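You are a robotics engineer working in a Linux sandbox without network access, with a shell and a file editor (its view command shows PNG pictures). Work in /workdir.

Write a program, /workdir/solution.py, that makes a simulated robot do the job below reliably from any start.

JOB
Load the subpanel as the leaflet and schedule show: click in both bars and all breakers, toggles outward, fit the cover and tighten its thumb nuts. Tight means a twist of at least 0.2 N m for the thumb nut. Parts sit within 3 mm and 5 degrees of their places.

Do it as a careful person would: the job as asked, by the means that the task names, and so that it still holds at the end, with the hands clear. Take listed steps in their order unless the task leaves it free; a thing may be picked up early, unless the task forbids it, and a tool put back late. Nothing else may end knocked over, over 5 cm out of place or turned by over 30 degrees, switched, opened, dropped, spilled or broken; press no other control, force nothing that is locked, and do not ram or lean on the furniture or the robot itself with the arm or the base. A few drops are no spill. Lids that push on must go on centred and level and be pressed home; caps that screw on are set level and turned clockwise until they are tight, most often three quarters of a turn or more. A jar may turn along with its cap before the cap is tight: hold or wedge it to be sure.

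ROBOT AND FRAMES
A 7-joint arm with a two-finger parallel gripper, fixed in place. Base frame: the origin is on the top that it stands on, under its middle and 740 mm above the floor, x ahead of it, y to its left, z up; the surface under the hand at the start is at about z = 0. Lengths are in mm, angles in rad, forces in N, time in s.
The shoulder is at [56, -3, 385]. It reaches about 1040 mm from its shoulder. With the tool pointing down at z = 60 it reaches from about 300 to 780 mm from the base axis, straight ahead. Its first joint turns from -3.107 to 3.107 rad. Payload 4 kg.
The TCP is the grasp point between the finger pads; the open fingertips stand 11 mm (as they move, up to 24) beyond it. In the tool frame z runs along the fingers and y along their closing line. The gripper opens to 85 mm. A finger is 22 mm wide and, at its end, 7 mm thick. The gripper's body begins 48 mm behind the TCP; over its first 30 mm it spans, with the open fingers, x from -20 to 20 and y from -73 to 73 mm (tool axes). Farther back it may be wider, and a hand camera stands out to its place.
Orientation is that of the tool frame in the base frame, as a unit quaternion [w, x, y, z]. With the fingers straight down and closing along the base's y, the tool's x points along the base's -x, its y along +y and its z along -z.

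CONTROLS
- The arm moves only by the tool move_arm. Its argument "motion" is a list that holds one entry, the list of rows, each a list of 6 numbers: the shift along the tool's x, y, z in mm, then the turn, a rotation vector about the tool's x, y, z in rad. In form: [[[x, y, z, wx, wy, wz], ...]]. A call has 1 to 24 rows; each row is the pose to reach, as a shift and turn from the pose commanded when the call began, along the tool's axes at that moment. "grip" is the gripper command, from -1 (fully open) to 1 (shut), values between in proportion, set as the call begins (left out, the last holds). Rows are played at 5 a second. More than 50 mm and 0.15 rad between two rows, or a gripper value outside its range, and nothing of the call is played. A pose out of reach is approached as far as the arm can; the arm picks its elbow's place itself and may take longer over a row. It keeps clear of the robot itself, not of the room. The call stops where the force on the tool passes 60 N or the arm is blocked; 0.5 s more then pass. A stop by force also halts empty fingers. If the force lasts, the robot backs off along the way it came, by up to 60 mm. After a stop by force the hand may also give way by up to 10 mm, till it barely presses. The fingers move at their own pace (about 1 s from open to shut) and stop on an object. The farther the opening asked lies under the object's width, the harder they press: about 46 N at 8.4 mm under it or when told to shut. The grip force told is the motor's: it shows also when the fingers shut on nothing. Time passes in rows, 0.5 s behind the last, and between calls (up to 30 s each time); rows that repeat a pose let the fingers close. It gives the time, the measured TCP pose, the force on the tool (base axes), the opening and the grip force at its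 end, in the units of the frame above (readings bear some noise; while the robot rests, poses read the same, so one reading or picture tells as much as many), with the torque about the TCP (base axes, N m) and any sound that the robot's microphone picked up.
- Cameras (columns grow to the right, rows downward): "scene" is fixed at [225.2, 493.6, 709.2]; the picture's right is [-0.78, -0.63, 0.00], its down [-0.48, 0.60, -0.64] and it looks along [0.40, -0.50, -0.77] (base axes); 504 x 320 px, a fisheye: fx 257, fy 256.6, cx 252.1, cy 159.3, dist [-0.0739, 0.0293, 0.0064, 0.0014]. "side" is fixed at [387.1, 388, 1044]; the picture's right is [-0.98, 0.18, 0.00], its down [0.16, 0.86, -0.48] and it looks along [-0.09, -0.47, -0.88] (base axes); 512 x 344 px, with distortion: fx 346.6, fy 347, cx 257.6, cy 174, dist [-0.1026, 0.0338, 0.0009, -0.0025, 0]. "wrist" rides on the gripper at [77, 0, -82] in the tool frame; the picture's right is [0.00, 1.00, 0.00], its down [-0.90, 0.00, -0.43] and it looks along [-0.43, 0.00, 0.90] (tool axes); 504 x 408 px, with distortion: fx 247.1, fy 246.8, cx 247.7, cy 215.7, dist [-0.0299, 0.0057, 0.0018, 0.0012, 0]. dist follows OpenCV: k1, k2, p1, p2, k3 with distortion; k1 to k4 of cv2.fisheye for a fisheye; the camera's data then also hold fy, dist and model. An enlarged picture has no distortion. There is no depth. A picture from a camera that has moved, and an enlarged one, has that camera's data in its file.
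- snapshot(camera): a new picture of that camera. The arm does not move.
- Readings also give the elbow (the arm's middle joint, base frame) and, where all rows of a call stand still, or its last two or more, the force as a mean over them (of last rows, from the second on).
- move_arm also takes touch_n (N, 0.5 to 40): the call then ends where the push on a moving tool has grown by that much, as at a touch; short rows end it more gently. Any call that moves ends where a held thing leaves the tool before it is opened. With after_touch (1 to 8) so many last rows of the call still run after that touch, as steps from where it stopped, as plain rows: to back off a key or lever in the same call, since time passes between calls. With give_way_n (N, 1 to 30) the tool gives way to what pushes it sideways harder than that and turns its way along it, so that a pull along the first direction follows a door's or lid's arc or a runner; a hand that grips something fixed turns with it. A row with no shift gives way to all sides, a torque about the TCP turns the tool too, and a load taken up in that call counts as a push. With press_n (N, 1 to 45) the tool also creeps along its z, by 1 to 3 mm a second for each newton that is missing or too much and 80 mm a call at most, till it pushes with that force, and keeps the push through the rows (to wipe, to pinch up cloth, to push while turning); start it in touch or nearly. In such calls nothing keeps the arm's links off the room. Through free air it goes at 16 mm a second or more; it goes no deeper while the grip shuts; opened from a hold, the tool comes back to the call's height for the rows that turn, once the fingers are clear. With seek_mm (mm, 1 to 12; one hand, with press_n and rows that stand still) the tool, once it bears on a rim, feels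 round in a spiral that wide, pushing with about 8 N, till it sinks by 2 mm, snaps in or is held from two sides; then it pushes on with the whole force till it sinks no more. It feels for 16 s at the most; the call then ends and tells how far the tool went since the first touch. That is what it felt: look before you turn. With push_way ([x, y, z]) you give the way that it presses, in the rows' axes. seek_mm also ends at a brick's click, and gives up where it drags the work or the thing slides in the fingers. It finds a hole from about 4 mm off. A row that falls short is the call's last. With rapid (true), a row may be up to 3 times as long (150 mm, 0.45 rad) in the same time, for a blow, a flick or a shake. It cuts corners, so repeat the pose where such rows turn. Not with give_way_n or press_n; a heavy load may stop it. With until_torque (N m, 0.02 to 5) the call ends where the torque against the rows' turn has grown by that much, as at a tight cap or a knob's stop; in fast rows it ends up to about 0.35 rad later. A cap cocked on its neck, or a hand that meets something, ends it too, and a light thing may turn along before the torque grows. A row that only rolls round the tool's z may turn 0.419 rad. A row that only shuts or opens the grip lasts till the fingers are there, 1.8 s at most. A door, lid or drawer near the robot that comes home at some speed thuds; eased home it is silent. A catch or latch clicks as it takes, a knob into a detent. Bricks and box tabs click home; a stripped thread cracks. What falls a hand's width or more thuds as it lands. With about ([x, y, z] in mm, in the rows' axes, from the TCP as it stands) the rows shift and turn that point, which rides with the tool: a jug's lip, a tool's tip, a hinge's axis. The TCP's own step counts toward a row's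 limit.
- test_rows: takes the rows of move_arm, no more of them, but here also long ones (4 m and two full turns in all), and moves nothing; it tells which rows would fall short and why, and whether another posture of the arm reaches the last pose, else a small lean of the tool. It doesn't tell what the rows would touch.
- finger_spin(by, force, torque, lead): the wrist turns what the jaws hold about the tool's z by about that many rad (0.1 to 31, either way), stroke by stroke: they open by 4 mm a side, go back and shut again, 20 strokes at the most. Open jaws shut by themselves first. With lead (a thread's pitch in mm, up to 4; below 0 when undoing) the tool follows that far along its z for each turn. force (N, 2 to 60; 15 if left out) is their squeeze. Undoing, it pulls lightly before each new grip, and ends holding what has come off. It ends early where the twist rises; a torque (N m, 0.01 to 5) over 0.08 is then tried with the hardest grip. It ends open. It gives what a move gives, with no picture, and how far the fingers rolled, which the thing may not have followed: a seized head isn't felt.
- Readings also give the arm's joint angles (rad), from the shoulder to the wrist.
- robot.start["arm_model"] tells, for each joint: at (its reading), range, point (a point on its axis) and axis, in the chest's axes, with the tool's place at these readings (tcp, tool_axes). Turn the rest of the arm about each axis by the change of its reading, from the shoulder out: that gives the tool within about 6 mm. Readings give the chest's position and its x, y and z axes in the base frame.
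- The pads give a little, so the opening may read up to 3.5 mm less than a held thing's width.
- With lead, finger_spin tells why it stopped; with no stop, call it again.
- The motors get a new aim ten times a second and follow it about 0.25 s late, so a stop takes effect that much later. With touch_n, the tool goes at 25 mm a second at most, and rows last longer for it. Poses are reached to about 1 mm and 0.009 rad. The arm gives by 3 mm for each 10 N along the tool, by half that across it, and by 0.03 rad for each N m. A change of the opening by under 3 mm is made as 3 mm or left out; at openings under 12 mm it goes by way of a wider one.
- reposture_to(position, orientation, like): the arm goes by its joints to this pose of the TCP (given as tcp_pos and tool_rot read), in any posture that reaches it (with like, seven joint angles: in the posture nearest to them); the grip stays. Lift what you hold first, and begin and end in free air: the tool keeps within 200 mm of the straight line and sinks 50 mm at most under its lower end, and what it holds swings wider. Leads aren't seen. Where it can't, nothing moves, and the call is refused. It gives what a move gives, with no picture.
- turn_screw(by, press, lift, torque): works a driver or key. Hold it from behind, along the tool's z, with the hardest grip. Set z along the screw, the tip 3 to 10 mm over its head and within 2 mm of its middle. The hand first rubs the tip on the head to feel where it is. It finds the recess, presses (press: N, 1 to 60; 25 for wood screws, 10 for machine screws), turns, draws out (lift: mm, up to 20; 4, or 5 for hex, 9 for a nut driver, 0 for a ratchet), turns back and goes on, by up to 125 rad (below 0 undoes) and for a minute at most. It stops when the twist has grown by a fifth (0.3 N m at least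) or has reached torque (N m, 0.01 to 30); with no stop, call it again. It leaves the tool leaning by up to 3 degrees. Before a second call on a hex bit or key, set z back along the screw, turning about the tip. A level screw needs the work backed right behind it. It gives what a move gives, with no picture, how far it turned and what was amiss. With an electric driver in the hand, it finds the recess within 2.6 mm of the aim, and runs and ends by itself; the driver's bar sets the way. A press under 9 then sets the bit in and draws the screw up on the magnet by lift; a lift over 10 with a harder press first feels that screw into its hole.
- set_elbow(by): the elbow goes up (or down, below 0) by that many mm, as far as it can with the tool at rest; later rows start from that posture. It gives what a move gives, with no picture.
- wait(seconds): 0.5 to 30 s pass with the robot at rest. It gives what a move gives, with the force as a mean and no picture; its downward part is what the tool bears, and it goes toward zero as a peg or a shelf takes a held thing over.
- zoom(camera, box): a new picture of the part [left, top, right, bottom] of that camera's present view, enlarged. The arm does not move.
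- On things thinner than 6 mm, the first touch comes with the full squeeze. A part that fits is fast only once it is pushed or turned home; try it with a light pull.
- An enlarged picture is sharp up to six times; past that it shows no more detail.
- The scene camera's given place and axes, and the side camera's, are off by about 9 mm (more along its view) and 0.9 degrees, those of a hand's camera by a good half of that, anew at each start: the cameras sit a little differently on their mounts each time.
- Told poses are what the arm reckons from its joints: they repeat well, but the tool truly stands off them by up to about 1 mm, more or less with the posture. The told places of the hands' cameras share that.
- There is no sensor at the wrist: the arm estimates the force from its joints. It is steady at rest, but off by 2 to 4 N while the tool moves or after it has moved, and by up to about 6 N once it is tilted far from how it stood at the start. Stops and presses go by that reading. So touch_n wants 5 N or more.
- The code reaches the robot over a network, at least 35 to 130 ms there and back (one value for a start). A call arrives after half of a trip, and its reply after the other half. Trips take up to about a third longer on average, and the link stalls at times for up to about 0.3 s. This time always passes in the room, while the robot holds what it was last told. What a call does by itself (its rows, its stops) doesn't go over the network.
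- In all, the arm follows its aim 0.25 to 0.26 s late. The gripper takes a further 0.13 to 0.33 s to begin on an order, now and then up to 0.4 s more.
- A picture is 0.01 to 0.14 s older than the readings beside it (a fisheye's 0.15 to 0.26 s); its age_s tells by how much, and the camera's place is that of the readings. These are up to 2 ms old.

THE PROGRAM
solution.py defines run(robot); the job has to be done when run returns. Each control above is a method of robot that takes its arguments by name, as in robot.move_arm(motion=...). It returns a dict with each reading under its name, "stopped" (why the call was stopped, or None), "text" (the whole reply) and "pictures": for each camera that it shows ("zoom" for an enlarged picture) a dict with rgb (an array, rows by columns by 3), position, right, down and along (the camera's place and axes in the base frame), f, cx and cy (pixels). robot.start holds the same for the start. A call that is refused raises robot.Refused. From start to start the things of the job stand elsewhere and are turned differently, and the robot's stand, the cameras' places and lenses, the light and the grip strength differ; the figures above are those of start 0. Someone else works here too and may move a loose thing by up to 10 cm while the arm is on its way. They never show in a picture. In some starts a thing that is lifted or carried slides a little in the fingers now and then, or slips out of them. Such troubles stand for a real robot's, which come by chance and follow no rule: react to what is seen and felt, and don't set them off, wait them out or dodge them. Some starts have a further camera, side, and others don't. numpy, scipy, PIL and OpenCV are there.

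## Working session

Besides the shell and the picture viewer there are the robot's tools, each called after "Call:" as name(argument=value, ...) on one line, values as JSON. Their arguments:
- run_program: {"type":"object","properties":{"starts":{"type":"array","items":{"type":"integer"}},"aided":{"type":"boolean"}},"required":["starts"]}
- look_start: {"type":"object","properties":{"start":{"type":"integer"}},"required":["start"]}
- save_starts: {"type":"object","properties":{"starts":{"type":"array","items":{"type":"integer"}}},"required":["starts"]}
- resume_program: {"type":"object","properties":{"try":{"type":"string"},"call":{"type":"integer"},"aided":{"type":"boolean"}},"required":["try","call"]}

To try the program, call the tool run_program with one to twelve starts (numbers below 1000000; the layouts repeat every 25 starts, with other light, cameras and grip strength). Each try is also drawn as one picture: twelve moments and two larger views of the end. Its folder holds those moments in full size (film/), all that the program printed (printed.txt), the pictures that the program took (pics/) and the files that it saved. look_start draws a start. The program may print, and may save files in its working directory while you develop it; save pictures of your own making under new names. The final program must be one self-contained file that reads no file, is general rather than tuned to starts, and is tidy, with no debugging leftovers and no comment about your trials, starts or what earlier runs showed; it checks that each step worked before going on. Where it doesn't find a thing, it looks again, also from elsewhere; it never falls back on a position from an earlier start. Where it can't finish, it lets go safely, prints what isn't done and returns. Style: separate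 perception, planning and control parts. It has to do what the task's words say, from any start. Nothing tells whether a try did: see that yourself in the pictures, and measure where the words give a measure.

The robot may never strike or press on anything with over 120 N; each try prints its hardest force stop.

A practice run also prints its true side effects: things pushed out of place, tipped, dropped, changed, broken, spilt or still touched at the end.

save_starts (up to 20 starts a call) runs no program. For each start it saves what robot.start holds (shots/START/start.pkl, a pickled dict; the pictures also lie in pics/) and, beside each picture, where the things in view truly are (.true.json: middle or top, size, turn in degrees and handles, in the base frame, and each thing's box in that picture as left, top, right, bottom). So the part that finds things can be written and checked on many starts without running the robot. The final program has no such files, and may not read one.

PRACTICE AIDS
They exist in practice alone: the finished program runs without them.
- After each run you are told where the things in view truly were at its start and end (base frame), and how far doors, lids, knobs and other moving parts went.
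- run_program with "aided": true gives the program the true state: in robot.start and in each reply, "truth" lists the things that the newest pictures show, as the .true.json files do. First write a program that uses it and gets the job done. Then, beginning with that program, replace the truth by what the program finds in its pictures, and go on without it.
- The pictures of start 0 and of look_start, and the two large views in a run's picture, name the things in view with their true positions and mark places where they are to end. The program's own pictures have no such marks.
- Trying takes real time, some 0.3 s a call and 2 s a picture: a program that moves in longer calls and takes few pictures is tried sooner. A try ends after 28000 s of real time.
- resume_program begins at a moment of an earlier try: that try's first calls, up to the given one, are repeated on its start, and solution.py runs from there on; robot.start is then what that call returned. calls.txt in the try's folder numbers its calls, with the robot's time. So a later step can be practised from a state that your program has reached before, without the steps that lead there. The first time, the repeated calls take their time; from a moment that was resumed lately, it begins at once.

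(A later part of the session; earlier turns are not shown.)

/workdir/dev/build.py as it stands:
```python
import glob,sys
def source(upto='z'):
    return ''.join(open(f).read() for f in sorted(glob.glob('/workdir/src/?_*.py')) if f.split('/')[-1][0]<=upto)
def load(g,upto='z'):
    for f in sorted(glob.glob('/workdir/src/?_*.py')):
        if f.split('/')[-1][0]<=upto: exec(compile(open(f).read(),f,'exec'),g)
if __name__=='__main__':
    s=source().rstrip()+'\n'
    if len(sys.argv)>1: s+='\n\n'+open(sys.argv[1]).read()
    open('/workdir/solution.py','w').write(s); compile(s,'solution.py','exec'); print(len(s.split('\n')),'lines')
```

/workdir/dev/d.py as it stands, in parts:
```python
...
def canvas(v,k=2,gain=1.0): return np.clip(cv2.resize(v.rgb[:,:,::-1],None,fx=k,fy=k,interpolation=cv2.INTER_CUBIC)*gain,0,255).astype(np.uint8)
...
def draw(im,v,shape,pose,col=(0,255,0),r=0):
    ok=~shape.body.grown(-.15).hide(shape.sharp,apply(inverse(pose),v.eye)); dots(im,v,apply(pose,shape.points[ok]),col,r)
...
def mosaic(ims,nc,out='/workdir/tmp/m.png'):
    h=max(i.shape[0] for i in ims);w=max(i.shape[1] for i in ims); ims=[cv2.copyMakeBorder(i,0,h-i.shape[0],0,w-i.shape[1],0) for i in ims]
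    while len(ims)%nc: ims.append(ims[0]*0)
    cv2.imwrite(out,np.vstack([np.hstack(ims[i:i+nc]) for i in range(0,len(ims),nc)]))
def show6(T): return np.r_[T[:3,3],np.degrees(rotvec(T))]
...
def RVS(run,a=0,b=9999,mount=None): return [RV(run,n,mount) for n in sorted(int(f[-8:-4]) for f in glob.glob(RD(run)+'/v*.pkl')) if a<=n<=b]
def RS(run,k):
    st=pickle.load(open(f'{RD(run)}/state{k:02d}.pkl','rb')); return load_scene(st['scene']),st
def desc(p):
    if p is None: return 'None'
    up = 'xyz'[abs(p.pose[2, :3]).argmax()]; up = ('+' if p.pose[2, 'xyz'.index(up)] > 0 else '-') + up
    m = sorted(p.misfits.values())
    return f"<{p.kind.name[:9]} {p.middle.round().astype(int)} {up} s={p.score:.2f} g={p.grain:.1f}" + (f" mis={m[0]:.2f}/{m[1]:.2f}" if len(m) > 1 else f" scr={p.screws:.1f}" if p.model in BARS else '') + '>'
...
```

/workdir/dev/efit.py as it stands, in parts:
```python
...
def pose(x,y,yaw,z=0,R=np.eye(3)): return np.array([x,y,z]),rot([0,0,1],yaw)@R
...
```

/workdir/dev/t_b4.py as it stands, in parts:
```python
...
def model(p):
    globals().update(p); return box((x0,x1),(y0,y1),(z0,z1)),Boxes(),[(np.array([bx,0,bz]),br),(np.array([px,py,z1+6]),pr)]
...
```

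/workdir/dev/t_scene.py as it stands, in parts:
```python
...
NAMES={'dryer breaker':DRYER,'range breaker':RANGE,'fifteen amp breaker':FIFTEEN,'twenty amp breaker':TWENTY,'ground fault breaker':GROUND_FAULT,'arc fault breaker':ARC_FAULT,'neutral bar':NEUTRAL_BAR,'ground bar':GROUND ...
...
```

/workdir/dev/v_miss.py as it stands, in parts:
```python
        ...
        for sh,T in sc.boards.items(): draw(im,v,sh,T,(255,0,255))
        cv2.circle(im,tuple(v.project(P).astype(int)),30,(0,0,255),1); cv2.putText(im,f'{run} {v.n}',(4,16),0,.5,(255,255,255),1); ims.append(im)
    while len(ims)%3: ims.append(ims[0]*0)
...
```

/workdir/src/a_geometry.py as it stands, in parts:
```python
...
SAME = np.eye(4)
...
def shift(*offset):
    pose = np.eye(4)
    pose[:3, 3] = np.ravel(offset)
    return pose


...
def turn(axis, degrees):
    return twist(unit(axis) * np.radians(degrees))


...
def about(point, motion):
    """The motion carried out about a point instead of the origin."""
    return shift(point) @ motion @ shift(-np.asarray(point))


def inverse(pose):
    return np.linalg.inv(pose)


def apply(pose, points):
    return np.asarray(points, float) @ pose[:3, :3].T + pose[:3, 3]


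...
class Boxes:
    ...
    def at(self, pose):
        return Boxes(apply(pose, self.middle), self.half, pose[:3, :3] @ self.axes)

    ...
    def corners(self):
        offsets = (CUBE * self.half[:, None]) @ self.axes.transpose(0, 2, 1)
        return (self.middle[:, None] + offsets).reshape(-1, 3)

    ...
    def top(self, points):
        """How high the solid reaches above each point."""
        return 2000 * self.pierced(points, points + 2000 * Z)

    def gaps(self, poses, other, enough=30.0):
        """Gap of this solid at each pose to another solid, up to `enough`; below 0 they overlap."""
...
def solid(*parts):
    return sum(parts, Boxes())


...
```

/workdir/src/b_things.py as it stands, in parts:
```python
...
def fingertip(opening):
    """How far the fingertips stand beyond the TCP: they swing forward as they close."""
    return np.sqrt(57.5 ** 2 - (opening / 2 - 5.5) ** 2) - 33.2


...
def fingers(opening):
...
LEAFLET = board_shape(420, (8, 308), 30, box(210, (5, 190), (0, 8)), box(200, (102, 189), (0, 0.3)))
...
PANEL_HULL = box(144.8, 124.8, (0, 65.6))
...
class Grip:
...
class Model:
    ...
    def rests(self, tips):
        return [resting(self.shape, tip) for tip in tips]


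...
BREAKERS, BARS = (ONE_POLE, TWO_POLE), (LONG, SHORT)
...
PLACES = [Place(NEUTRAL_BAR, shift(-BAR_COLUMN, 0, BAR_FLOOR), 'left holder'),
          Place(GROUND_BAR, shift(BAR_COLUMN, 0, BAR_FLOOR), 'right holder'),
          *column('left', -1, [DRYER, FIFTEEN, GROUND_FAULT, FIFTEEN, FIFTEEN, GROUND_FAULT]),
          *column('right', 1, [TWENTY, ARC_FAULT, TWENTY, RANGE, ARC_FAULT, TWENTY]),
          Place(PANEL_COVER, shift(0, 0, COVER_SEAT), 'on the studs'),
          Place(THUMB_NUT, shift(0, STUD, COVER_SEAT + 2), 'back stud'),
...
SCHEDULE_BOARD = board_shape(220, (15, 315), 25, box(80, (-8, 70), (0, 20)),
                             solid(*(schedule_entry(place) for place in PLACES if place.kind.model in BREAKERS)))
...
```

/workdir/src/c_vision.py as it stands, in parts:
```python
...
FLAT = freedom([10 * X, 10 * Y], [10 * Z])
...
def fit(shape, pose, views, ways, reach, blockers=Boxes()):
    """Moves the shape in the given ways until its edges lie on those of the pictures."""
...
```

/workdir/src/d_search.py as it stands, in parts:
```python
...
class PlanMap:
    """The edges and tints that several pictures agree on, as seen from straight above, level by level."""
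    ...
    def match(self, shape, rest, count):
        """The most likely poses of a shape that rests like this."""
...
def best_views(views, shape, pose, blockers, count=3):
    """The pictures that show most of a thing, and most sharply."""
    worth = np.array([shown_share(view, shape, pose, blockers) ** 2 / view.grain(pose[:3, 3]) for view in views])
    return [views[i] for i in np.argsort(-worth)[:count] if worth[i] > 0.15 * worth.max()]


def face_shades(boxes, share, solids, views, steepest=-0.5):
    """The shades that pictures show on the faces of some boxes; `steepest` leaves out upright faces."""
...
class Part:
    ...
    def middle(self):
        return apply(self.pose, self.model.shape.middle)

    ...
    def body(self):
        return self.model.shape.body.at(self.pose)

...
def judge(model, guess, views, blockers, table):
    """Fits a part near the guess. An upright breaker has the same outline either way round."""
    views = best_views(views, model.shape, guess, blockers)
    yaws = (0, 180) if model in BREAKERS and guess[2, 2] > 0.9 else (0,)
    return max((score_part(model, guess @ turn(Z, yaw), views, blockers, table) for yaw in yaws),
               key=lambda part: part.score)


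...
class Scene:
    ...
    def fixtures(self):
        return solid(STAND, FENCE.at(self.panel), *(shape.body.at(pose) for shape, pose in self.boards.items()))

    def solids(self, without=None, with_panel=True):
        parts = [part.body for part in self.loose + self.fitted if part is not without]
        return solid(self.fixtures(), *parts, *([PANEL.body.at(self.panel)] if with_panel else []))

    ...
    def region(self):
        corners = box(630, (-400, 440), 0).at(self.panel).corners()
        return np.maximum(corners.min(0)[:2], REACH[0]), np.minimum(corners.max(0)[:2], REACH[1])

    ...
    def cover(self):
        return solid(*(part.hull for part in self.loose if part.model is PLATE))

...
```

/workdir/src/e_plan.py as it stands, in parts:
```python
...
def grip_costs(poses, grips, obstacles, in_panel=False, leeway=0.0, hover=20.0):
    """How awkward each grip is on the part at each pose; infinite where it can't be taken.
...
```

View /workdir/tmp/m.png

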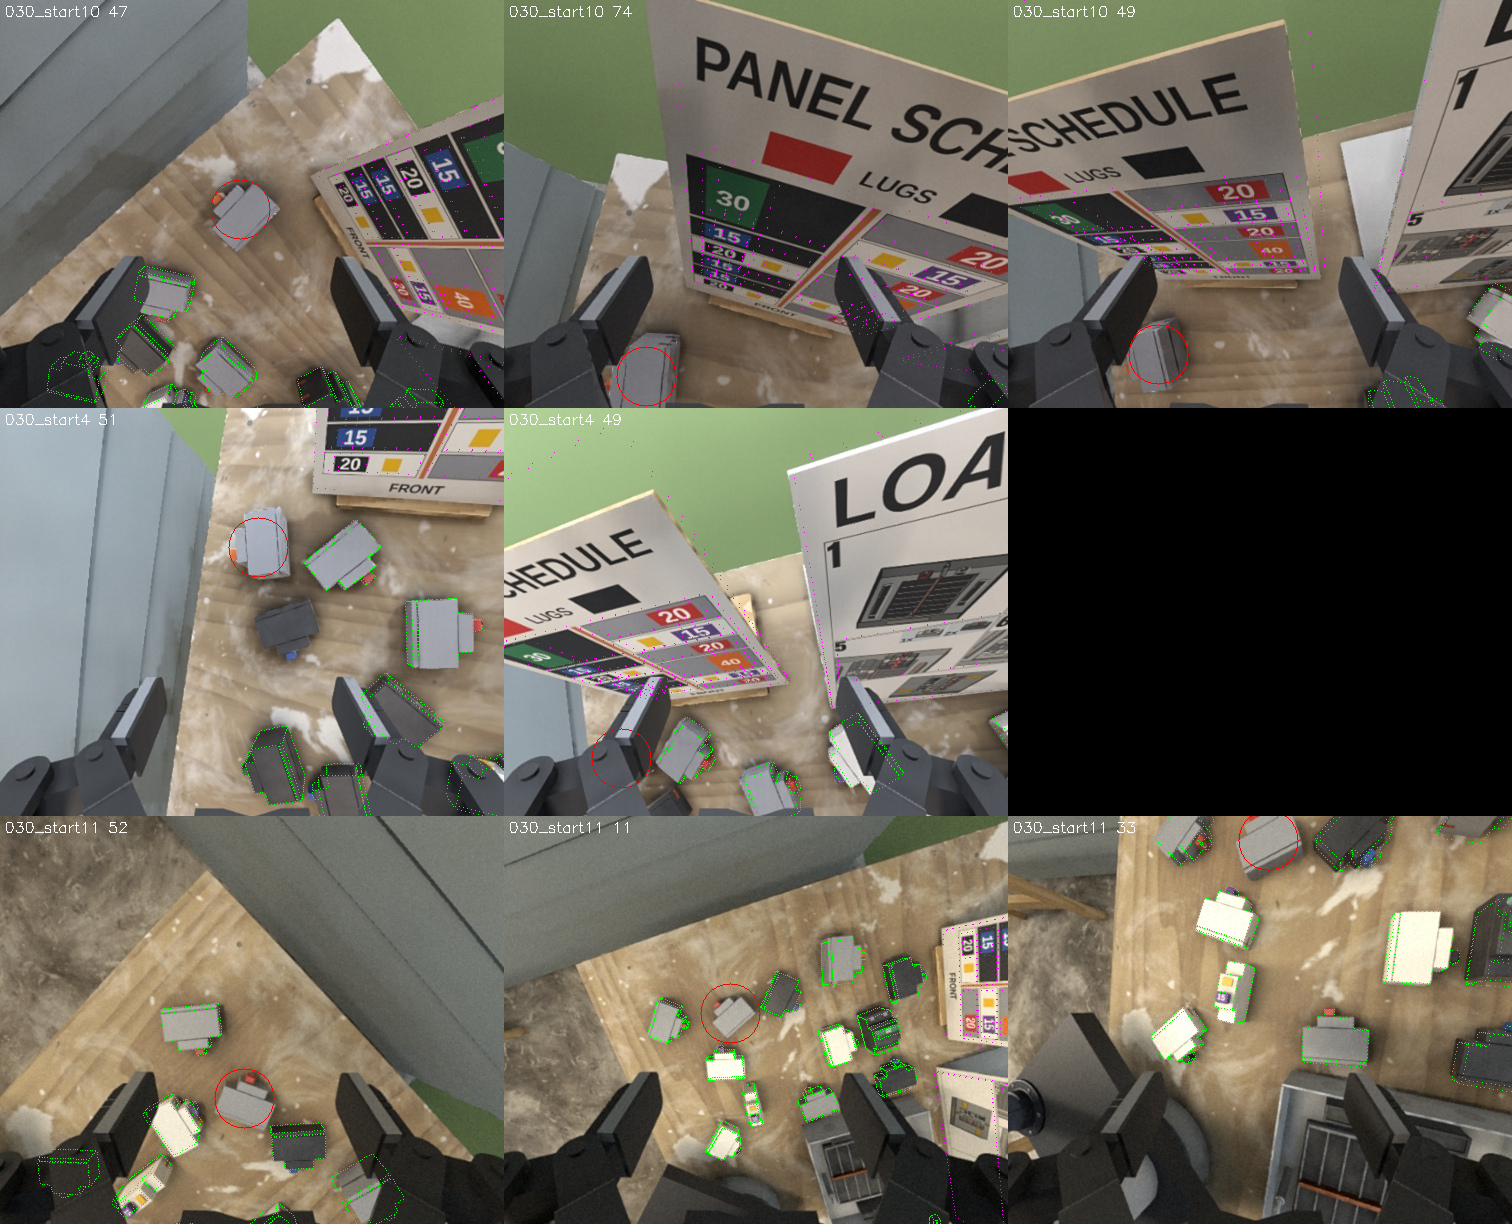

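```bash
cd /workdir; cat > dev/t_miss.py <<'E'
from d import *
for a in sys.argv[1:]:
    run,p=a.split(':'); P=np.array(list(map(float,p.split(','))))
    sc,st=RS(run,0); vs=RVS(run,0,st['calls'],st['mount']); vs=[v for v in vs if v.d['dist'] is not None] if 0 else [v for v in vs if 'dist' in v.d]
    fixed=sc.fixtures()+PANEL_HULL.at(sc.panel)
    plan=PlanMap(vs,sc.table,P-150,P+150,3.0,fixed)
    print(run,sc.table)
    for m in BREAKERS:
        for i,rest in enumerate(m.rests(m.lying)):
            for f in plan.match(m.shape,rest,8):
                g=Part(m,f.pose,f.score)
                if np.linalg.norm(g.middle-P)<35:
                    beside=[q.body for q in sc.loose if q.body.gaps(SAME,g.body)[0]>-4]; bl=solid(fixed,*beside)
                    bv=best_views(vs,m.shape,f.pose,bl); ff=fit(m.shape,f.pose,bv,FLAT,5,bl)
                    j=judge(m,f.pose,vs,bl,sc.table); w=face_shades(j.body[:3],.7,j.body+bl,bv)[:,1]-sc.table[1]
                    print('  ',BREAKERS.index(m),i,g.middle.round(),f'vote {f.score:.2f}',[v.n for v in bv],f'fit {ff.score:.2f} seen {ff.seen:.2f} warm {np.median(w):.2f}',desc(j))
E
python dev/t_miss.py 030_start10:486,660,25 030_start4:494,778,25 030_start4:393,721,12 030_start11:449,241,12 030_start21:110,576,12
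```

```text
030_start10 [4.82 0.29 0.02]
   0 0 [495. 642.  34.] vote 0.41 [47, 49, 74] fit 0.18 seen 1.36 warm -0.31 <15 A brea [492 642  34] +z s=0.00 g=inf mis=0.00/0.00>
   0 0 [465. 648.  34.] vote 0.39 [47, 49, 31] fit 0.11 seen 1.21 warm -0.19 <15 A brea [463 648  34] +z s=0.00 g=inf mis=0.00/0.00>
   0 0 [483. 639.  34.] vote 0.35 [47, 49, 74] fit 0.18 seen 1.37 warm -0.31 <15 A brea [487 642  34] +z s=0.00 g=inf mis=0.00/0.00>
   0 0 [489. 672.  34.] vote 0.35 [47, 49, 74] fit 0.12 seen 1.04 warm -0.31 <15 A brea [485 676  34] +z s=0.00 g=inf mis=0.00/0.00>
   0 0 [513. 651.  34.] vote 0.34 [47, 69, 74] fit 0.23 seen 1.30 warm -0.21 <20 A brea [516 653  34] +z s=0.04 g=1.3 mis=0.68/0.82>
   0 0 [492. 630.  34.] vote 0.30 [47, 49, 7] fit 0.15 seen 1.57 warm -0.23 <15 A brea [487 634  34] +z s=0.00 g=inf mis=0.00/0.00>
   0 1 [486. 660.  12.] vote 0.49 [47, 49, 74] fit 0.33 seen 1.31 warm -0.32 <20 A brea [485 661  12] +y s=0.24 g=1.4 mis=0.35/1.01>
   0 1 [489. 645.  12.] vote 0.45 [47, 74, 49] fit 0.16 seen 1.45 warm -0.26 <15 A brea [490 651  12] +y s=0.00 g=inf mis=0.00/0.00>
   0 1 [498. 672.  12.] vote 0.40 [47, 49, 69] fit 0.20 seen 1.20 warm -0.23 <15 A brea [497 671  12] +y s=0.00 g=inf mis=0.00/0.00>
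   0 1 [474. 648.  12.] vote 0.40 [47, 49, 74] fit 0.09 seen 1.42 warm -0.29 <15 A brea [471 649  12] +y s=0.00 g=inf mis=0.00/0.00>
   0 1 [501. 657.  12.] vote 0.38 [47, 74, 49] fit 0.18 seen 1.27 warm -0.29 <15 A brea [503 658  12] +y s=0.00 g=inf mis=0.00/0.00>
   0 2 [486. 660.  12.] vote 0.52 [47, 49, 7] fit 0.31 seen 1.40 warm -0.31 <20 A brea [485 661  12] -y s=0.14 g=1.4 mis=0.65/0.76>
   0 2 [489. 645.  12.] vote 0.45 [47, 74, 49] fit 0.16 seen 1.48 warm -0.25 <15 A brea [487 651  12] -y s=0.00 g=inf mis=0.00/0.00>
   0 2 [501. 657.  12.] vote 0.39 [47, 69, 7] fit 0.18 seen 1.44 warm -0.25 <15 A brea [503 659  12] -y s=0.00 g=inf mis=0.00/0.00>
   0 2 [498. 672.  12.] vote 0.37 [47, 7, 69] fit 0.19 seen 1.30 warm -0.30 <15 A brea [495 670  12] -y s=0.00 g=inf mis=0.00/0.00>
   0 2 [474. 642.  12.] vote 0.36 [47, 49, 72] fit 0.15 seen 1.60 warm -0.23 <15 A brea [475 639  12] -y s=0.00 g=inf mis=0.00/0.00>
   1 0 [495. 654.  34.] vote 0.43 [47, 49, 74] fit 0.11 seen 1.27 warm -0.31 <dryer bre [499 655  34] +z s=0.00 g=inf mis=0.00/0.00>
   1 0 [474. 648.  34.] vote 0.40 [47, 49, 74] fit 0.15 seen 1.33 warm -0.24 <dryer bre [475 649  34] +z s=0.00 g=inf mis=0.00/0.00>
   1 0 [510. 657.  34.] vote 0.33 [47, 74, 69] fit 0.14 seen 1.22 warm -0.28 <dryer bre [506 659  34] +z s=0.00 g=inf mis=0.00/0.00>
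   1 0 [480. 663.  34.] vote 0.32 [47, 49, 74] fit 0.13 seen 1.13 warm -0.30 <dryer bre [477 669  34] +z s=0.00 g=inf mis=0.00/0.00>
   1 1 [486. 660.  25.] vote 0.60 [47, 49, 74] fit 0.42 seen 0.92 warm -0.31 <range bre [485 666  25] +y s=0.39 g=1.3 mis=0.12/1.54>
   1 1 [489. 642.  25.] vote 0.49 [47, 49, 74] fit 0.21 seen 1.29 warm -0.29 <range bre [487 645  25] +y s=0.11 g=1.3 mis=0.39/1.09>
   1 1 [504. 663.  25.] vote 0.41 [47, 69, 7] fit 0.31 seen 0.97 warm -0.27 <range bre [503 663  25] +y s=0.21 g=1.3 mis=0.41/1.13>
   1 1 [471. 639.  25.] vote 0.36 [47, 49, 72] fit 0.14 seen 1.46 warm -0.24 <dryer bre [475 641  25] +y s=0.00 g=inf mis=0.00/0.00>
   1 2 [486. 660.  25.] vote 0.65 [47, 49, 7] fit 0.40 seen 1.02 warm -0.31 <range bre [485 661  25] -y s=0.28 g=1.3 mis=0.46/1.11>
   1 2 [492. 645.  25.] vote 0.50 [47, 49, 74] fit 0.22 seen 1.28 warm -0.29 <range bre [489 645  25] -y s=0.12 g=1.3 mis=0.39/1.11>
   1 2 [501. 663.  25.] vote 0.43 [47, 69, 7] fit 0.41 seen 0.95 warm -0.30 <range bre [494 662  25] -y s=0.30 g=1.3 mis=0.43/1.12>
   1 2 [477. 642.  25.] vote 0.40 [47, 49, 72] fit 0.14 seen 1.30 warm -0.27 <dryer bre [483 647  25] -y s=0.00 g=inf mis=0.00/0.00>
030_start4 [5.14 0.22 0.02]
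   0 0 [467. 760.  34.] vote 0.42 [51, 30] fit 0.25 seen 0.74 warm -0.29 <20 A brea [470 763  34] +z s=0.08 g=1.3 mis=0.67/0.79>
   0 0 [503. 754.  34.] vote 0.39 [51, 30] fit 0.31 seen 0.72 warm -0.30 <20 A brea [500 755  34] +z s=0.15 g=1.3 mis=0.66/0.77>
   0 0 [488. 745.  34.] vote 0.37 [51, 30] fit 0.21 seen 0.79 warm -0.28 <15 A brea [481 750  34] +z s=0.13 g=1.3 mis=0.49/1.08>
   0 1 [500. 775.  12.] vote 0.46 [51] fit 0.31 seen 0.55 warm -0.32 <20 A brea [503 771  12] +y s=0.15 g=1.4 mis=0.62/0.72>
   0 1 [485. 763.  12.] vote 0.44 [51, 30] fit 0.23 seen 0.83 warm -0.27 <20 A brea [485 763  12] +y s=0.06 g=1.4 mis=0.66/0.89>
   0 1 [503. 760.  12.] vote 0.42 [51, 30] fit 0.24 seen 0.82 warm -0.28 <20 A brea [497 765  12] +y s=0.10 g=1.4 mis=0.59/0.87>
   0 2 [503. 766.  12.] vote 0.47 [51, 30] fit 0.27 seen 0.81 warm -0.27 <20 A brea [504 767  12] -y s=0.13 g=1.4 mis=0.53/0.82>
   0 2 [485. 766.  12.] vote 0.46 [51, 30] fit 0.33 seen 0.93 warm -0.26 <20 A brea [488 767  12] -y s=0.16 g=1.4 mis=0.66/0.76>
   1 0 [500. 766.  34.] vote 0.43 [51] fit 0.25 seen 0.52 warm -0.32 <range bre [498 761  34] +z s=0.10 g=1.3 mis=0.66/0.99>
   1 0 [485. 775.  34.] vote 0.38 [51] fit 0.25 seen 0.54 warm -0.32 <range bre [487 779  34] +z s=0.09 g=1.3 mis=0.63/0.99>
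   1 0 [476. 754.  34.] vote 0.37 [51, 30] fit 0.23 seen 0.87 warm -0.15 <dryer bre [474 755  34] +z s=0.10 g=1.3 mis=0.53/1.46>
   1 1 [494. 769.  25.] vote 0.50 [51, 30] fit 0.30 seen 0.73 warm -0.29 <range bre [490 764  25] +y s=0.14 g=1.3 mis=0.65/0.97>
   1 1 [500. 751.  25.] vote 0.43 [51, 30] fit 0.25 seen 0.76 warm -0.27 <range bre [500 754  25] +y s=0.14 g=1.3 mis=0.47/1.01>
   1 1 [476. 760.  25.] vote 0.39 [51, 30] fit 0.25 seen 0.76 warm -0.26 <range bre [480 761  25] +y s=0.15 g=1.3 mis=0.38/1.16>
   1 2 [497. 769.  25.] vote 0.51 [51] fit 0.35 seen 0.47 warm -0.32 <range bre [497 765  25] -y s=0.17 g=1.3 mis=0.65/0.97>
   1 2 [482. 763.  25.] vote 0.46 [51, 30] fit 0.25 seen 0.76 warm -0.26 <range bre [480 761  25] -y s=0.08 g=1.3 mis=0.67/0.95>
030_start4 [5.14 0.22 0.02]
   0 1 [396. 721.  12.] vote 0.52 [51, 30, 3] fit 0.34 seen 1.58 warm -0.28 <15 A brea [393 719  12] +y s=0.16 g=1.3 mis=0.73/1.21>
   0 1 [411. 730.  12.] vote 0.45 [51, 30, 3] fit 0.27 seen 1.51 warm -0.24 <15 A brea [410 728  12] +y s=0.09 g=1.3 mis=0.71/1.27>
   0 2 [396. 721.  12.] vote 0.53 [51, 30, 3] fit 0.35 seen 1.59 warm -0.28 <15 A brea [393 719  12] -y s=0.32 g=1.3 mis=0.15/1.72>
   0 2 [411. 730.  12.] vote 0.47 [51, 30, 3] fit 0.27 seen 1.51 warm -0.24 <15 A brea [410 728  12] -y s=0.07 g=1.3 mis=0.80/1.22>
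   1 0 [396. 715.  34.] vote 0.34 [51, 30, 3] fit 0.14 seen 1.63 warm -0.29 <dryer bre [396 711  34] +z s=0.00 g=inf mis=0.00/0.00>
   1 1 [390. 718.  25.] vote 0.44 [51, 30, 3] fit 0.22 seen 1.52 warm -0.28 <dryer bre [388 716  25] +y s=0.09 g=1.3 mis=0.47/1.36>
   1 1 [408. 721.  25.] vote 0.38 [51, 30, 3] fit 0.18 seen 1.24 warm -0.27 <dryer bre [405 726  25] +y s=0.00 g=inf mis=0.00/0.00>
   1 2 [396. 718.  25.] vote 0.41 [51, 30, 3] fit 0.21 seen 1.48 warm -0.28 <dryer bre [399 717  25] -y s=0.08 g=1.3 mis=0.49/1.44>
   1 2 [411. 721.  25.] vote 0.36 [51, 30, 3] fit 0.17 seen 1.24 warm -0.27 <dryer bre [407 721  25] -y s=0.00 g=inf mis=0.00/0.00>
030_start11 [4.94 0.38 0.05]
   0 0 [443. 223.  34.] vote 0.28 [52, 35, 33] fit 0.17 seen 1.64 warm -0.29 <15 A brea [442 217  34] +z s=0.00 g=inf mis=0.00/0.00>
   0 1 [449. 241.  12.] vote 0.62 [52, 35, 33] fit 0.39 seen 1.56 warm -0.29 <20 A brea [453 243  12] +y s=0.28 g=1.5 mis=0.41/0.78>
   0 1 [443. 223.  12.] vote 0.51 [52, 33, 35] fit 0.24 seen 1.62 warm -0.25 <20 A brea [446 224  12] +y s=0.12 g=1.5 mis=0.49/0.74>
   0 2 [449. 241.  12.] vote 0.62 [52, 35, 11] fit 0.39 seen 1.62 warm -0.29 <20 A brea [451 243  12] -y s=0.26 g=1.5 mis=0.51/0.64>
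   0 2 [440. 223.  12.] vote 0.48 [52, 35, 61] fit 0.23 seen 1.67 warm -0.27 <20 A brea [444 219  12] -y s=0.10 g=1.5 mis=0.51/0.87>
   1 0 [449. 235.  34.] vote 0.33 [52, 35, 11] fit 0.17 seen 1.67 warm -0.29 <dryer bre [450 235  34] +z s=0.00 g=inf mis=0.00/0.00>
   1 1 [449. 244.  25.] vote 0.41 [52, 35, 11] fit 0.26 seen 1.50 warm -0.28 <range bre [452 240  25] +y s=0.18 g=1.4 mis=0.27/1.27>
   1 1 [446. 223.  25.] vote 0.37 [52, 35, 11] fit 0.23 seen 1.48 warm -0.26 <range bre [448 228  25] +y s=0.12 g=1.5 mis=0.35/1.16>
   1 2 [452. 241.  25.] vote 0.42 [52, 35, 11] fit 0.26 seen 1.50 warm -0.28 <range bre [451 240  25] -y s=0.17 g=1.4 mis=0.30/1.21>
   1 2 [443. 226.  25.] vote 0.37 [52, 35, 11] fit 0.22 seen 1.46 warm -0.26 <range bre [448 230  25] -y s=0.11 g=1.5 mis=0.32/1.20>
030_start21 [5.   0.28 0.04]
   0 0 [110. 573.  34.] vote 0.35 [90, 107, 69] fit 0.10 seen 1.59 warm -0.27 <15 A brea [109 575  34] +z s=0.00 g=inf mis=0.00/0.00>
   0 0 [ 95. 585.  34.] vote 0.35 [90, 107, 41] fit 0.27 seen 1.24 warm -0.28 <ground fa [ 91 590  34] +z s=0.12 g=1.3 mis=0.58/0.61>
   0 0 [ 98. 570.  34.] vote 0.28 [90, 107, 69] fit 0.09 seen 1.65 warm -0.27 <15 A brea [100 566  34] +z s=0.00 g=inf mis=0.00/0.00>
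   0 0 [116. 588.  34.] vote 0.24 [90, 107, 69] fit 0.09 seen 1.66 warm -0.18 <15 A brea [120 593  34] +z s=0.00 g=inf mis=0.00/0.00>
   0 1 [110. 576.  12.] vote 0.69 [90, 107, 69] fit 0.36 seen 1.66 warm -0.27 <20 A brea [110 577  12] +y s=0.30 g=1.4 mis=0.23/1.21>
   0 1 [ 95. 591.  12.] vote 0.52 [90, 107, 69] fit 0.29 seen 1.47 warm -0.27 <20 A brea [ 97 589  12] +y s=0.18 g=1.4 mis=0.43/0.78>
   0 1 [ 98. 564.  12.] vote 0.47 [90, 107, 69] fit 0.22 seen 1.58 warm -0.26 <20 A brea [ 99 565  12] +y s=0.11 g=1.5 mis=0.44/0.70>
   0 1 [110. 594.  12.] vote 0.41 [90, 107, 69] fit 0.14 seen 1.60 warm -0.27 <15 A brea [109 592  12] +y s=0.00 g=inf mis=0.00/0.00>
   0 2 [107. 576.  12.] vote 0.68 [90, 107, 69] fit 0.35 seen 1.66 warm -0.28 <20 A brea [110 577  12] -y s=0.23 g=1.4 mis=0.51/0.65>
   0 2 [ 92. 588.  12.] vote 0.51 [90, 107, 69] fit 0.29 seen 1.47 warm -0.27 <20 A brea [ 96 588  12] -y s=0.18 g=1.4 mis=0.45/0.80>
   0 2 [110. 591.  12.] vote 0.45 [90, 107, 69] fit 0.16 seen 1.62 warm -0.27 <15 A brea [111 586  12] -y s=0.00 g=inf mis=0.00/0.00>
   0 2 [ 95. 564.  12.] vote 0.38 [90, 107, 69] fit 0.21 seen 1.58 warm -0.26 <20 A brea [ 99 565  12] -y s=0.10 g=1.5 mis=0.45/0.75>
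   0 2 [122. 579.  12.] vote 0.36 [90, 107, 69] fit 0.18 seen 1.71 warm -0.27 <15 A brea [117 579  12] -y s=0.00 g=inf mis=0.00/0.00>
   1 0 [101. 579.  34.] vote 0.42 [90, 107, 4] fit 0.19 seen 1.32 warm -0.28 <dryer bre [103 582  34] +z s=0.00 g=inf mis=0.00/0.00>
   1 0 [ 86. 576.  34.] vote 0.31 [90, 107, 4] fit 0.22 seen 1.51 warm -0.28 <range bre [ 91 581  34] +z s=0.07 g=1.3 mis=0.59/1.05>
   1 0 [110. 594.  34.] vote 0.28 [90, 107, 41] fit 0.19 seen 1.39 warm -0.28 <range bre [112 594  34] +z s=0.04 g=1.4 mis=0.67/1.13>
   1 0 [104. 564.  34.] vote 0.28 [90, 107, 69] fit 0.20 seen 1.60 warm -0.27 <range bre [107 570  34] +z s=0.03 g=1.4 mis=0.62/1.09>
   1 0 [116. 576.  34.] vote 0.23 [90, 107, 69] fit 0.11 seen 1.65 warm -0.27 <dryer bre [111 573  34] +z s=0.00 g=inf mis=0.00/0.00>
   1 1 [107. 579.  25.] vote 0.53 [90, 107, 41] fit 0.36 seen 1.24 warm -0.27 <range bre [107 577  25] +y s=0.30 g=1.4 mis=0.25/1.34>
   1 1 [ 92. 591.  25.] vote 0.39 [90, 107, 4] fit 0.25 seen 1.13 warm -0.13 <range bre [ 95 595  25] +y s=0.12 g=1.4 mis=0.34/1.09>
   1 1 [ 95. 564.  25.] vote 0.34 [90, 107, 41] fit 0.27 seen 1.20 warm -0.24 <range bre [ 96 567  25] +y s=0.17 g=1.4 mis=0.27/1.18>
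   1 1 [116. 597.  25.] vote 0.28 [90, 107, 41] fit 0.25 seen 1.27 warm -0.26 <range bre [114 592  25] +y s=0.16 g=1.4 mis=0.32/1.17>
   1 1 [113. 561.  25.] vote 0.26 [90, 107, 69] fit 0.13 seen 1.60 warm -0.10 <dryer bre [111 564  25] +y s=0.00 g=inf mis=0.00/0.00>
   1 2 [104. 579.  25.] vote 0.54 [90, 107, 41] fit 0.35 seen 1.29 warm -0.27 <range bre [107 577  25] -y s=0.27 g=1.4 mis=0.32/1.25>
   1 2 [101. 594.  25.] vote 0.38 [90, 107, 69] fit 0.12 seen 1.31 warm -0.24 <dryer bre [100 587  25] -y s=0.00 g=inf mis=0.00/0.00>
   1 2 [ 98. 564.  25.] vote 0.34 [90, 107, 41] fit 0.28 seen 1.21 warm -0.24 <range bre [ 95 568  25] -y s=0.20 g=1.4 mis=0.27/1.19>
   1 2 [119. 576.  25.] vote 0.32 [90, 107, 69] fit 0.16 seen 1.53 warm -0.24 <dryer bre [114 582  25] -y s=0.00 g=inf mis=0.00/0.00>
   1 2 [116. 591.  25.] vote 0.32 [90, 107, 41] fit 0.29 seen 1.29 warm -0.25 <range bre [116 588  25] -y s=0.21 g=1.4 mis=0.26/1.23>
   1 2 [ 89. 582.  25.] vote 0.31 [90, 107, 4] fit 0.15 seen 1.33 warm -0.28 <dryer bre [ 92 578  25] -y s=0.00 g=inf mis=0.00/0.00>
```

```bash
cd /workdir; cat > dev/t_vote.py <<'E'
from d import *
from t_scene import NAMES
R={}
for d in sorted(glob.glob('runs/030_*')):
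    run=d[5:]; s=int(d.split('start')[1]); sc,st=RS(run,0); vs=[v for v in RVS(run,0,st['calls'],st['mount']) if 'dist' in v.d]
    fixed=sc.fixtures()+PANEL_HULL.at(sc.panel); plan=PlanMap(vs,sc.table,*sc.region(),3.0,fixed+sc.cover())
    T=[t for t in truth_things(s) if t['name'] in NAMES and NAMES[t['name']].model in BREAKERS]
    G=[Part(m,f.pose,f.score) for m in BREAKERS for r in m.rests(m.lying) for f in plan.match(m.shape,r,20)]
    G=sorted([g for g in G if g.body.gaps(SAME,plan.blockers)[0]>-7],key=lambda g:-g.score); top=[]
    for g in G:
        if all(g.body.gaps(SAME,h.body)[0]>-4 for h in top): top.append(g)
    out=[]
    for g in top[:16]:
        t=min(T,key=lambda t:np.linalg.norm(g.middle[:2]-t['centre'][:2])); e=np.linalg.norm(g.middle[:2]-t['centre'][:2])
        out.append(f"{g.score:.2f}"+('' if e<6 else f'~{e:.0f}' if e<30 else f'X{apply(inverse(sc.panel),g.middle)[:2].round()}')+('m' if e<30 and NAMES[t['name']].model is not g.model else ''))
    print(s,*out)
E
python dev/t_vote.py
```

```text
10 0.76 0.66 0.65 0.63 0.63 0.62 0.62 0.57 0.54 0.53 0.50 0.50 0.39X[-211.  343.] 0.38X[-625.  150.] 0.36X[-621.  243.] 0.35X[  3. 407.]
11 0.72 0.68 0.65 0.64 0.62 0.59 0.57 0.55 0.54 0.53 0.48X[557. 358.] 0.48 0.47~6 0.45X[-292.  448.] 0.42X[-148.  258.] 0.41X[-112.  259.]
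14 0.79 0.76 0.72 0.69 0.68 0.67 0.66 0.63 0.61 0.58 0.55 0.52 0.50X[-593.  381.] 0.43X[-641.  183.] 0.43X[-638.  103.] 0.41X[-215.  396.]
21 0.74 0.73 0.71 0.70 0.69 0.59 0.58 0.58 0.57 0.56 0.54X[-572.  397.] 0.52 0.51 0.38X[-213.  298.] 0.36X[-613.  281.] 0.36X[-37. 424.]
24 0.81 0.81 0.76 0.73 0.72 0.67 0.65 0.64 0.64 0.64 0.55 0.50X[-431.  372.] 0.49X[-356.  437.] 0.47X[-554.  437.] 0.39X[-202.  391.] 0.38X[-342.  338.]
4 0.77 0.73 0.72 0.71 0.67 0.66 0.64 0.58 0.55 0.54 0.50~11 0.47 0.43X[-625.  189.] 0.42X[-624.   93.] 0.39X[-608.  -87.] 0.39X[172. 286.]
```

```bash
cd /workdir; cat > dev/t_b3.py <<'E'
from d import *
ims=[]
for run in sys.argv[1:]:
    sc,st=RS(run,0); vs=[v for v in RVS(run,0,st['calls'],st['mount']) if 'dist' in v.d]
    sc.boards={k:v for k,v in sc.boards.items() if k is LEAFLET}; shape=SCHEDULE_BOARD
    guesses = [sc.panel @ shift(x, y, 0) for x in range(-500, -250, 40) for y in (210, 250, 290)]
    blockers = sc.fixtures() + PANEL_HULL.at(sc.panel)
    F=[(fit(shape,g,bv:=best_views(vs,shape,g,blockers,2),FLAT,30,blockers),bv) for g,gap in zip(guesses,shape.body.gaps(guesses,blockers)) if gap>-15]
    F.sort(key=lambda f:-f[0].weight)
    for f,bv in F[:3]: print(run,show6(inverse(sc.panel)@f.pose).round(),round(f.score,2),round(f.weight),[v.n for v in bv])
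    f,bv=F[0]
    for v in best_views(vs,shape,f.pose,blockers,3): im=canvas(v,1); draw(im,v,shape,f.pose,(255,0,255),1); cv2.putText(im,f'{run} {v.n}',(4,16),0,.5,(255,255,255),1); ims.append(im)
mosaic(ims,3)
E
python dev/t_b3.py 030_start24 030_start10
```

```text
030_start24 [-264.  289.    0.    0.    0.   -1.] 0.22 -405 [6, 8]
030_start24 [-288.  288.    0.    0.    0.   -6.] 0.22 -534 [8, 6]
030_start24 [-376.  302.    0.    0.    0.    4.] 0.22 -821 [66, 46]
030_start10 [-383.  253.    0.    0.    0.   -7.] 0.5 2748 [49, 69]
030_start10 [-371.  251.    0.    0.    0.   -5.] 0.36 983 [69, 49]
030_start10 [-407.  232.    0.    0.    0.  -19.] 0.28 -306 [69, 49]
```

View /workdir/tmp/m.png

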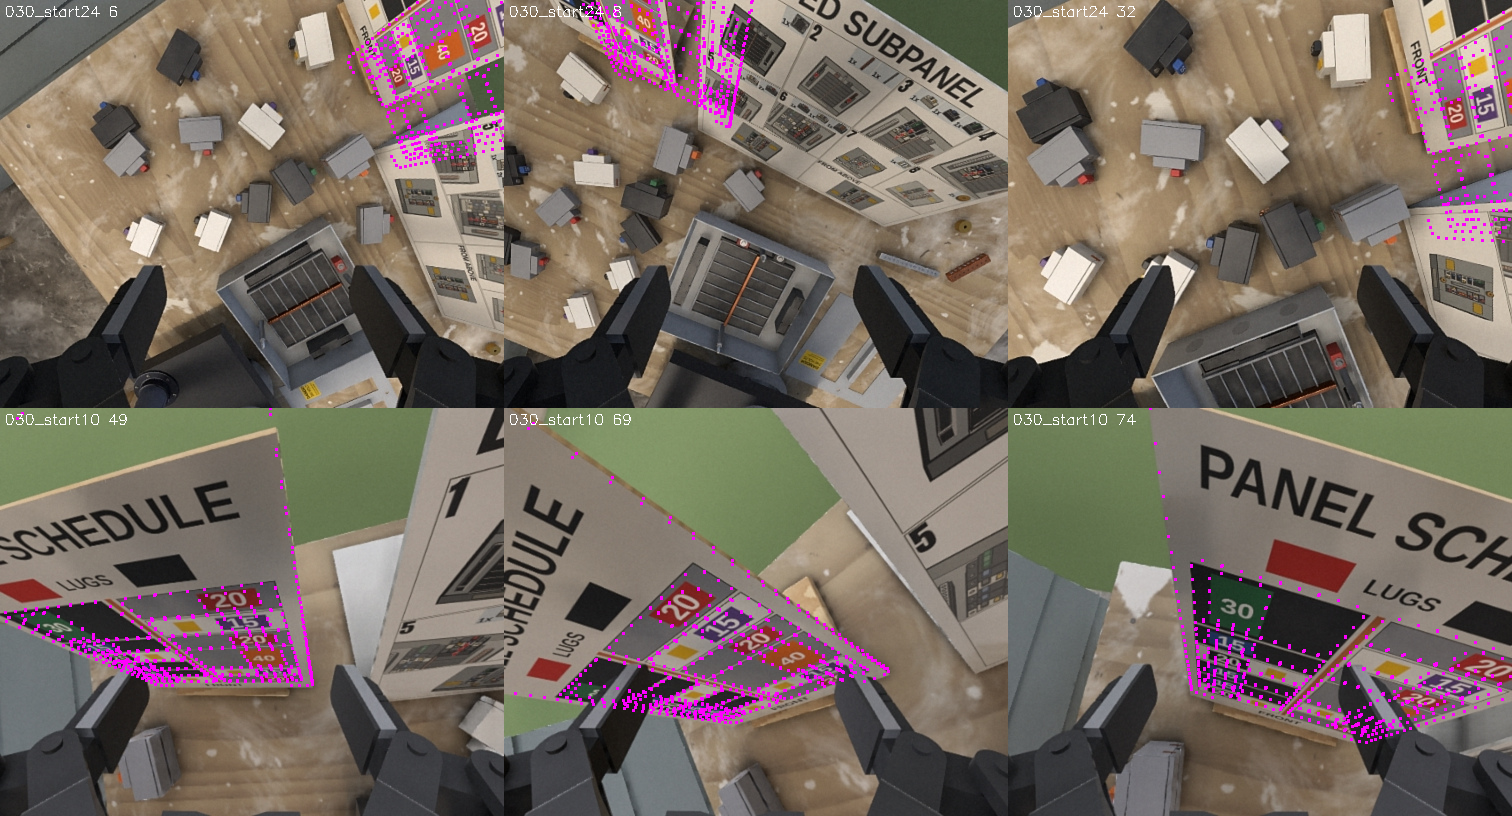

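```bash
cd /workdir; cat > dev/t_skew.py <<'E'
from d import *
from t_scene import NAMES
def case(run,k,add=None):
    sc,_=RS(run,0)
    if add is not None:
        t=[t for t in truth_things(int(run.split('start')[1])) if t['name']==add][0]; K=NAMES[add]; m=K.model
        sc.loose.append(Part(m,shift(*t['centre'][:2],0)@turn(Z,t['yaw'])@m.rests(m.lying)[1],1,{K:0}))
    for pl in PLACES[:k+1]:
        c=[p for p in sc.loose if p.kind is pl.kind]
        if not c: continue
        p=min(c,key=lambda p:grip_costs(p.pose,p.model.grips,sc.solids(p)).min())
        if pl is PLACES[k]: return sc,p
        sc.loose.remove(p); p.pose=sc.panel@pl.pose; sc.fitted.append(p)
CASES=[case('030_start21',0),case('030_start4',7),case('030_start4',11,'range breaker'),case('030_start11',7),case('030_start10',4),case('030_start10',7)]
if __name__=='__main__':
  for sc,p in CASES:
    print(desc(p),'plain',grip_costs(p.pose,p.model.grips,sc.solids(p)).min().round(1))
    for ax,ang in [(Z,a) for a in (-24,-16,-8,8,16,24)]+[(X,a) for a in (-14,-7,7,14)]:
        G=[]
        for g in p.model.grips:
            s=abs(np.sin(np.radians(ang))); extra=22*s
            T=g.pose@about((fingertip(g.width)-7)*Z,turn(ax,ang))
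            low=fingers(int(min(85,g.width+12+extra))).at(p.pose@T).corners()[:,2].min(); low=min(low,fingers(int(g.width)).at(p.pose@T).corners()[:,2].min())
            lift=max(0,1.5-low); G.append(Grip(inverse(p.pose)@shift(lift*Z)@p.pose@T,round(g.width+extra),g.drawback)); G[-1].lift=lift; G[-1].w=g.width
        c=grip_costs(p.pose,G,sc.solids(p))[0]; k=c.argmin()
        if np.isfinite(c[k]): print('   ','XYZ'[ax.argmax()],ang,np.isfinite(c).sum(),c[k].round(1),G[k].w,'lift',round(G[k].lift,1),'tilt',round(np.degrees(np.arccos(-(p.pose@G[k].pose)[2,2]))))
E
python dev/t_skew.py
```

```text
<neutral b [288 -52   7] -x s=0.56 g=1.4 scr=0.0> plain inf
    Z -24 5 1.1 18 lift 0.5 tilt 15
    Z -16 1 3.6 14 lift 62.6 tilt 90
    X -14 11 1.0 18 lift 3.6 tilt 20
    X -7 4 1.2 18 lift 0.9 tilt 17
    X 7 6 0.7 18 lift 0.9 tilt 17
    X 14 13 0.7 18 lift 3.6 tilt 20
<ground fa [480 241  12] -y s=0.52 g=1.4 mis=0.15/0.58> plain inf
    Z 16 3 1.2 42 lift 0 tilt 15
    Z 24 5 0.6 42 lift 0 tilt 0
<range bre [494 778  25] +y s=1.00 g=inf> plain inf
    X -14 3 1.4 76 lift 0 tilt 47
    X -7 1 1.9 44 lift 0 tilt 45
    X 7 2 1.9 44 lift 0 tilt 45
    X 14 2 1.7 44 lift 0 tilt 33
<ground fa [184 111  12] -y s=0.44 g=1.3 mis=0.12/0.41> plain 2.0
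    Z -16 1 2.1 44 lift 0 tilt 15
    Z -8 1 2.0 44 lift 0 tilt 15
    Z 8 1 2.0 44 lift 0 tilt 15
    Z 16 1 2.1 44 lift 0 tilt 15
    Z 24 3 2.0 44 lift 0.9 tilt 15
    X -14 3 1.2 42 lift 4.5 tilt 20
    X -7 1 1.8 44 lift 1.4 tilt 17
    X 7 1 2.3 44 lift 1.4 tilt 17
    X 14 3 0.9 42 lift 4.5 tilt 20
<ground fa [141 356  12] -y s=0.40 g=1.3 mis=0.21/0.37> plain 0.4
    Z -24 16 0.3 42 lift 0 tilt 0
    Z -16 18 0.4 42 lift 0 tilt 0
    Z -8 8 0.4 42 lift 0 tilt 0
    Z 8 6 0.4 42 lift 0 tilt 0
    Z 16 6 0.4 42 lift 0 tilt 0
    Z 24 8 0.3 42 lift 0 tilt 0
    X -14 14 0.8 42 lift 4.7 tilt 14
    X -7 9 0.7 42 lift 1.4 tilt 7
    X 7 7 0.6 42 lift 1.4 tilt 7
    X 14 12 0.6 42 lift 4.7 tilt 14
<ground fa [ 87 262  12] -y s=0.42 g=1.4 mis=0.23/0.54> plain 1.7
    Z -24 8 1.7 44 lift 0.9 tilt 15
    Z -16 7 1.8 44 lift 0 tilt 15
    Z -8 3 1.7 44 lift 0 tilt 15
    Z 8 3 1.7 44 lift 0 tilt 15
    Z 16 3 1.8 44 lift 0 tilt 15
    Z 24 3 1.7 44 lift 0.9 tilt 15
    X -14 3 1.9 44 lift 4.7 tilt 20
    X -7 3 1.8 44 lift 1.4 tilt 17
    X 7 3 1.8 44 lift 1.4 tilt 17
    X 14 4 1.9 44 lift 4.9 tilt 14
```

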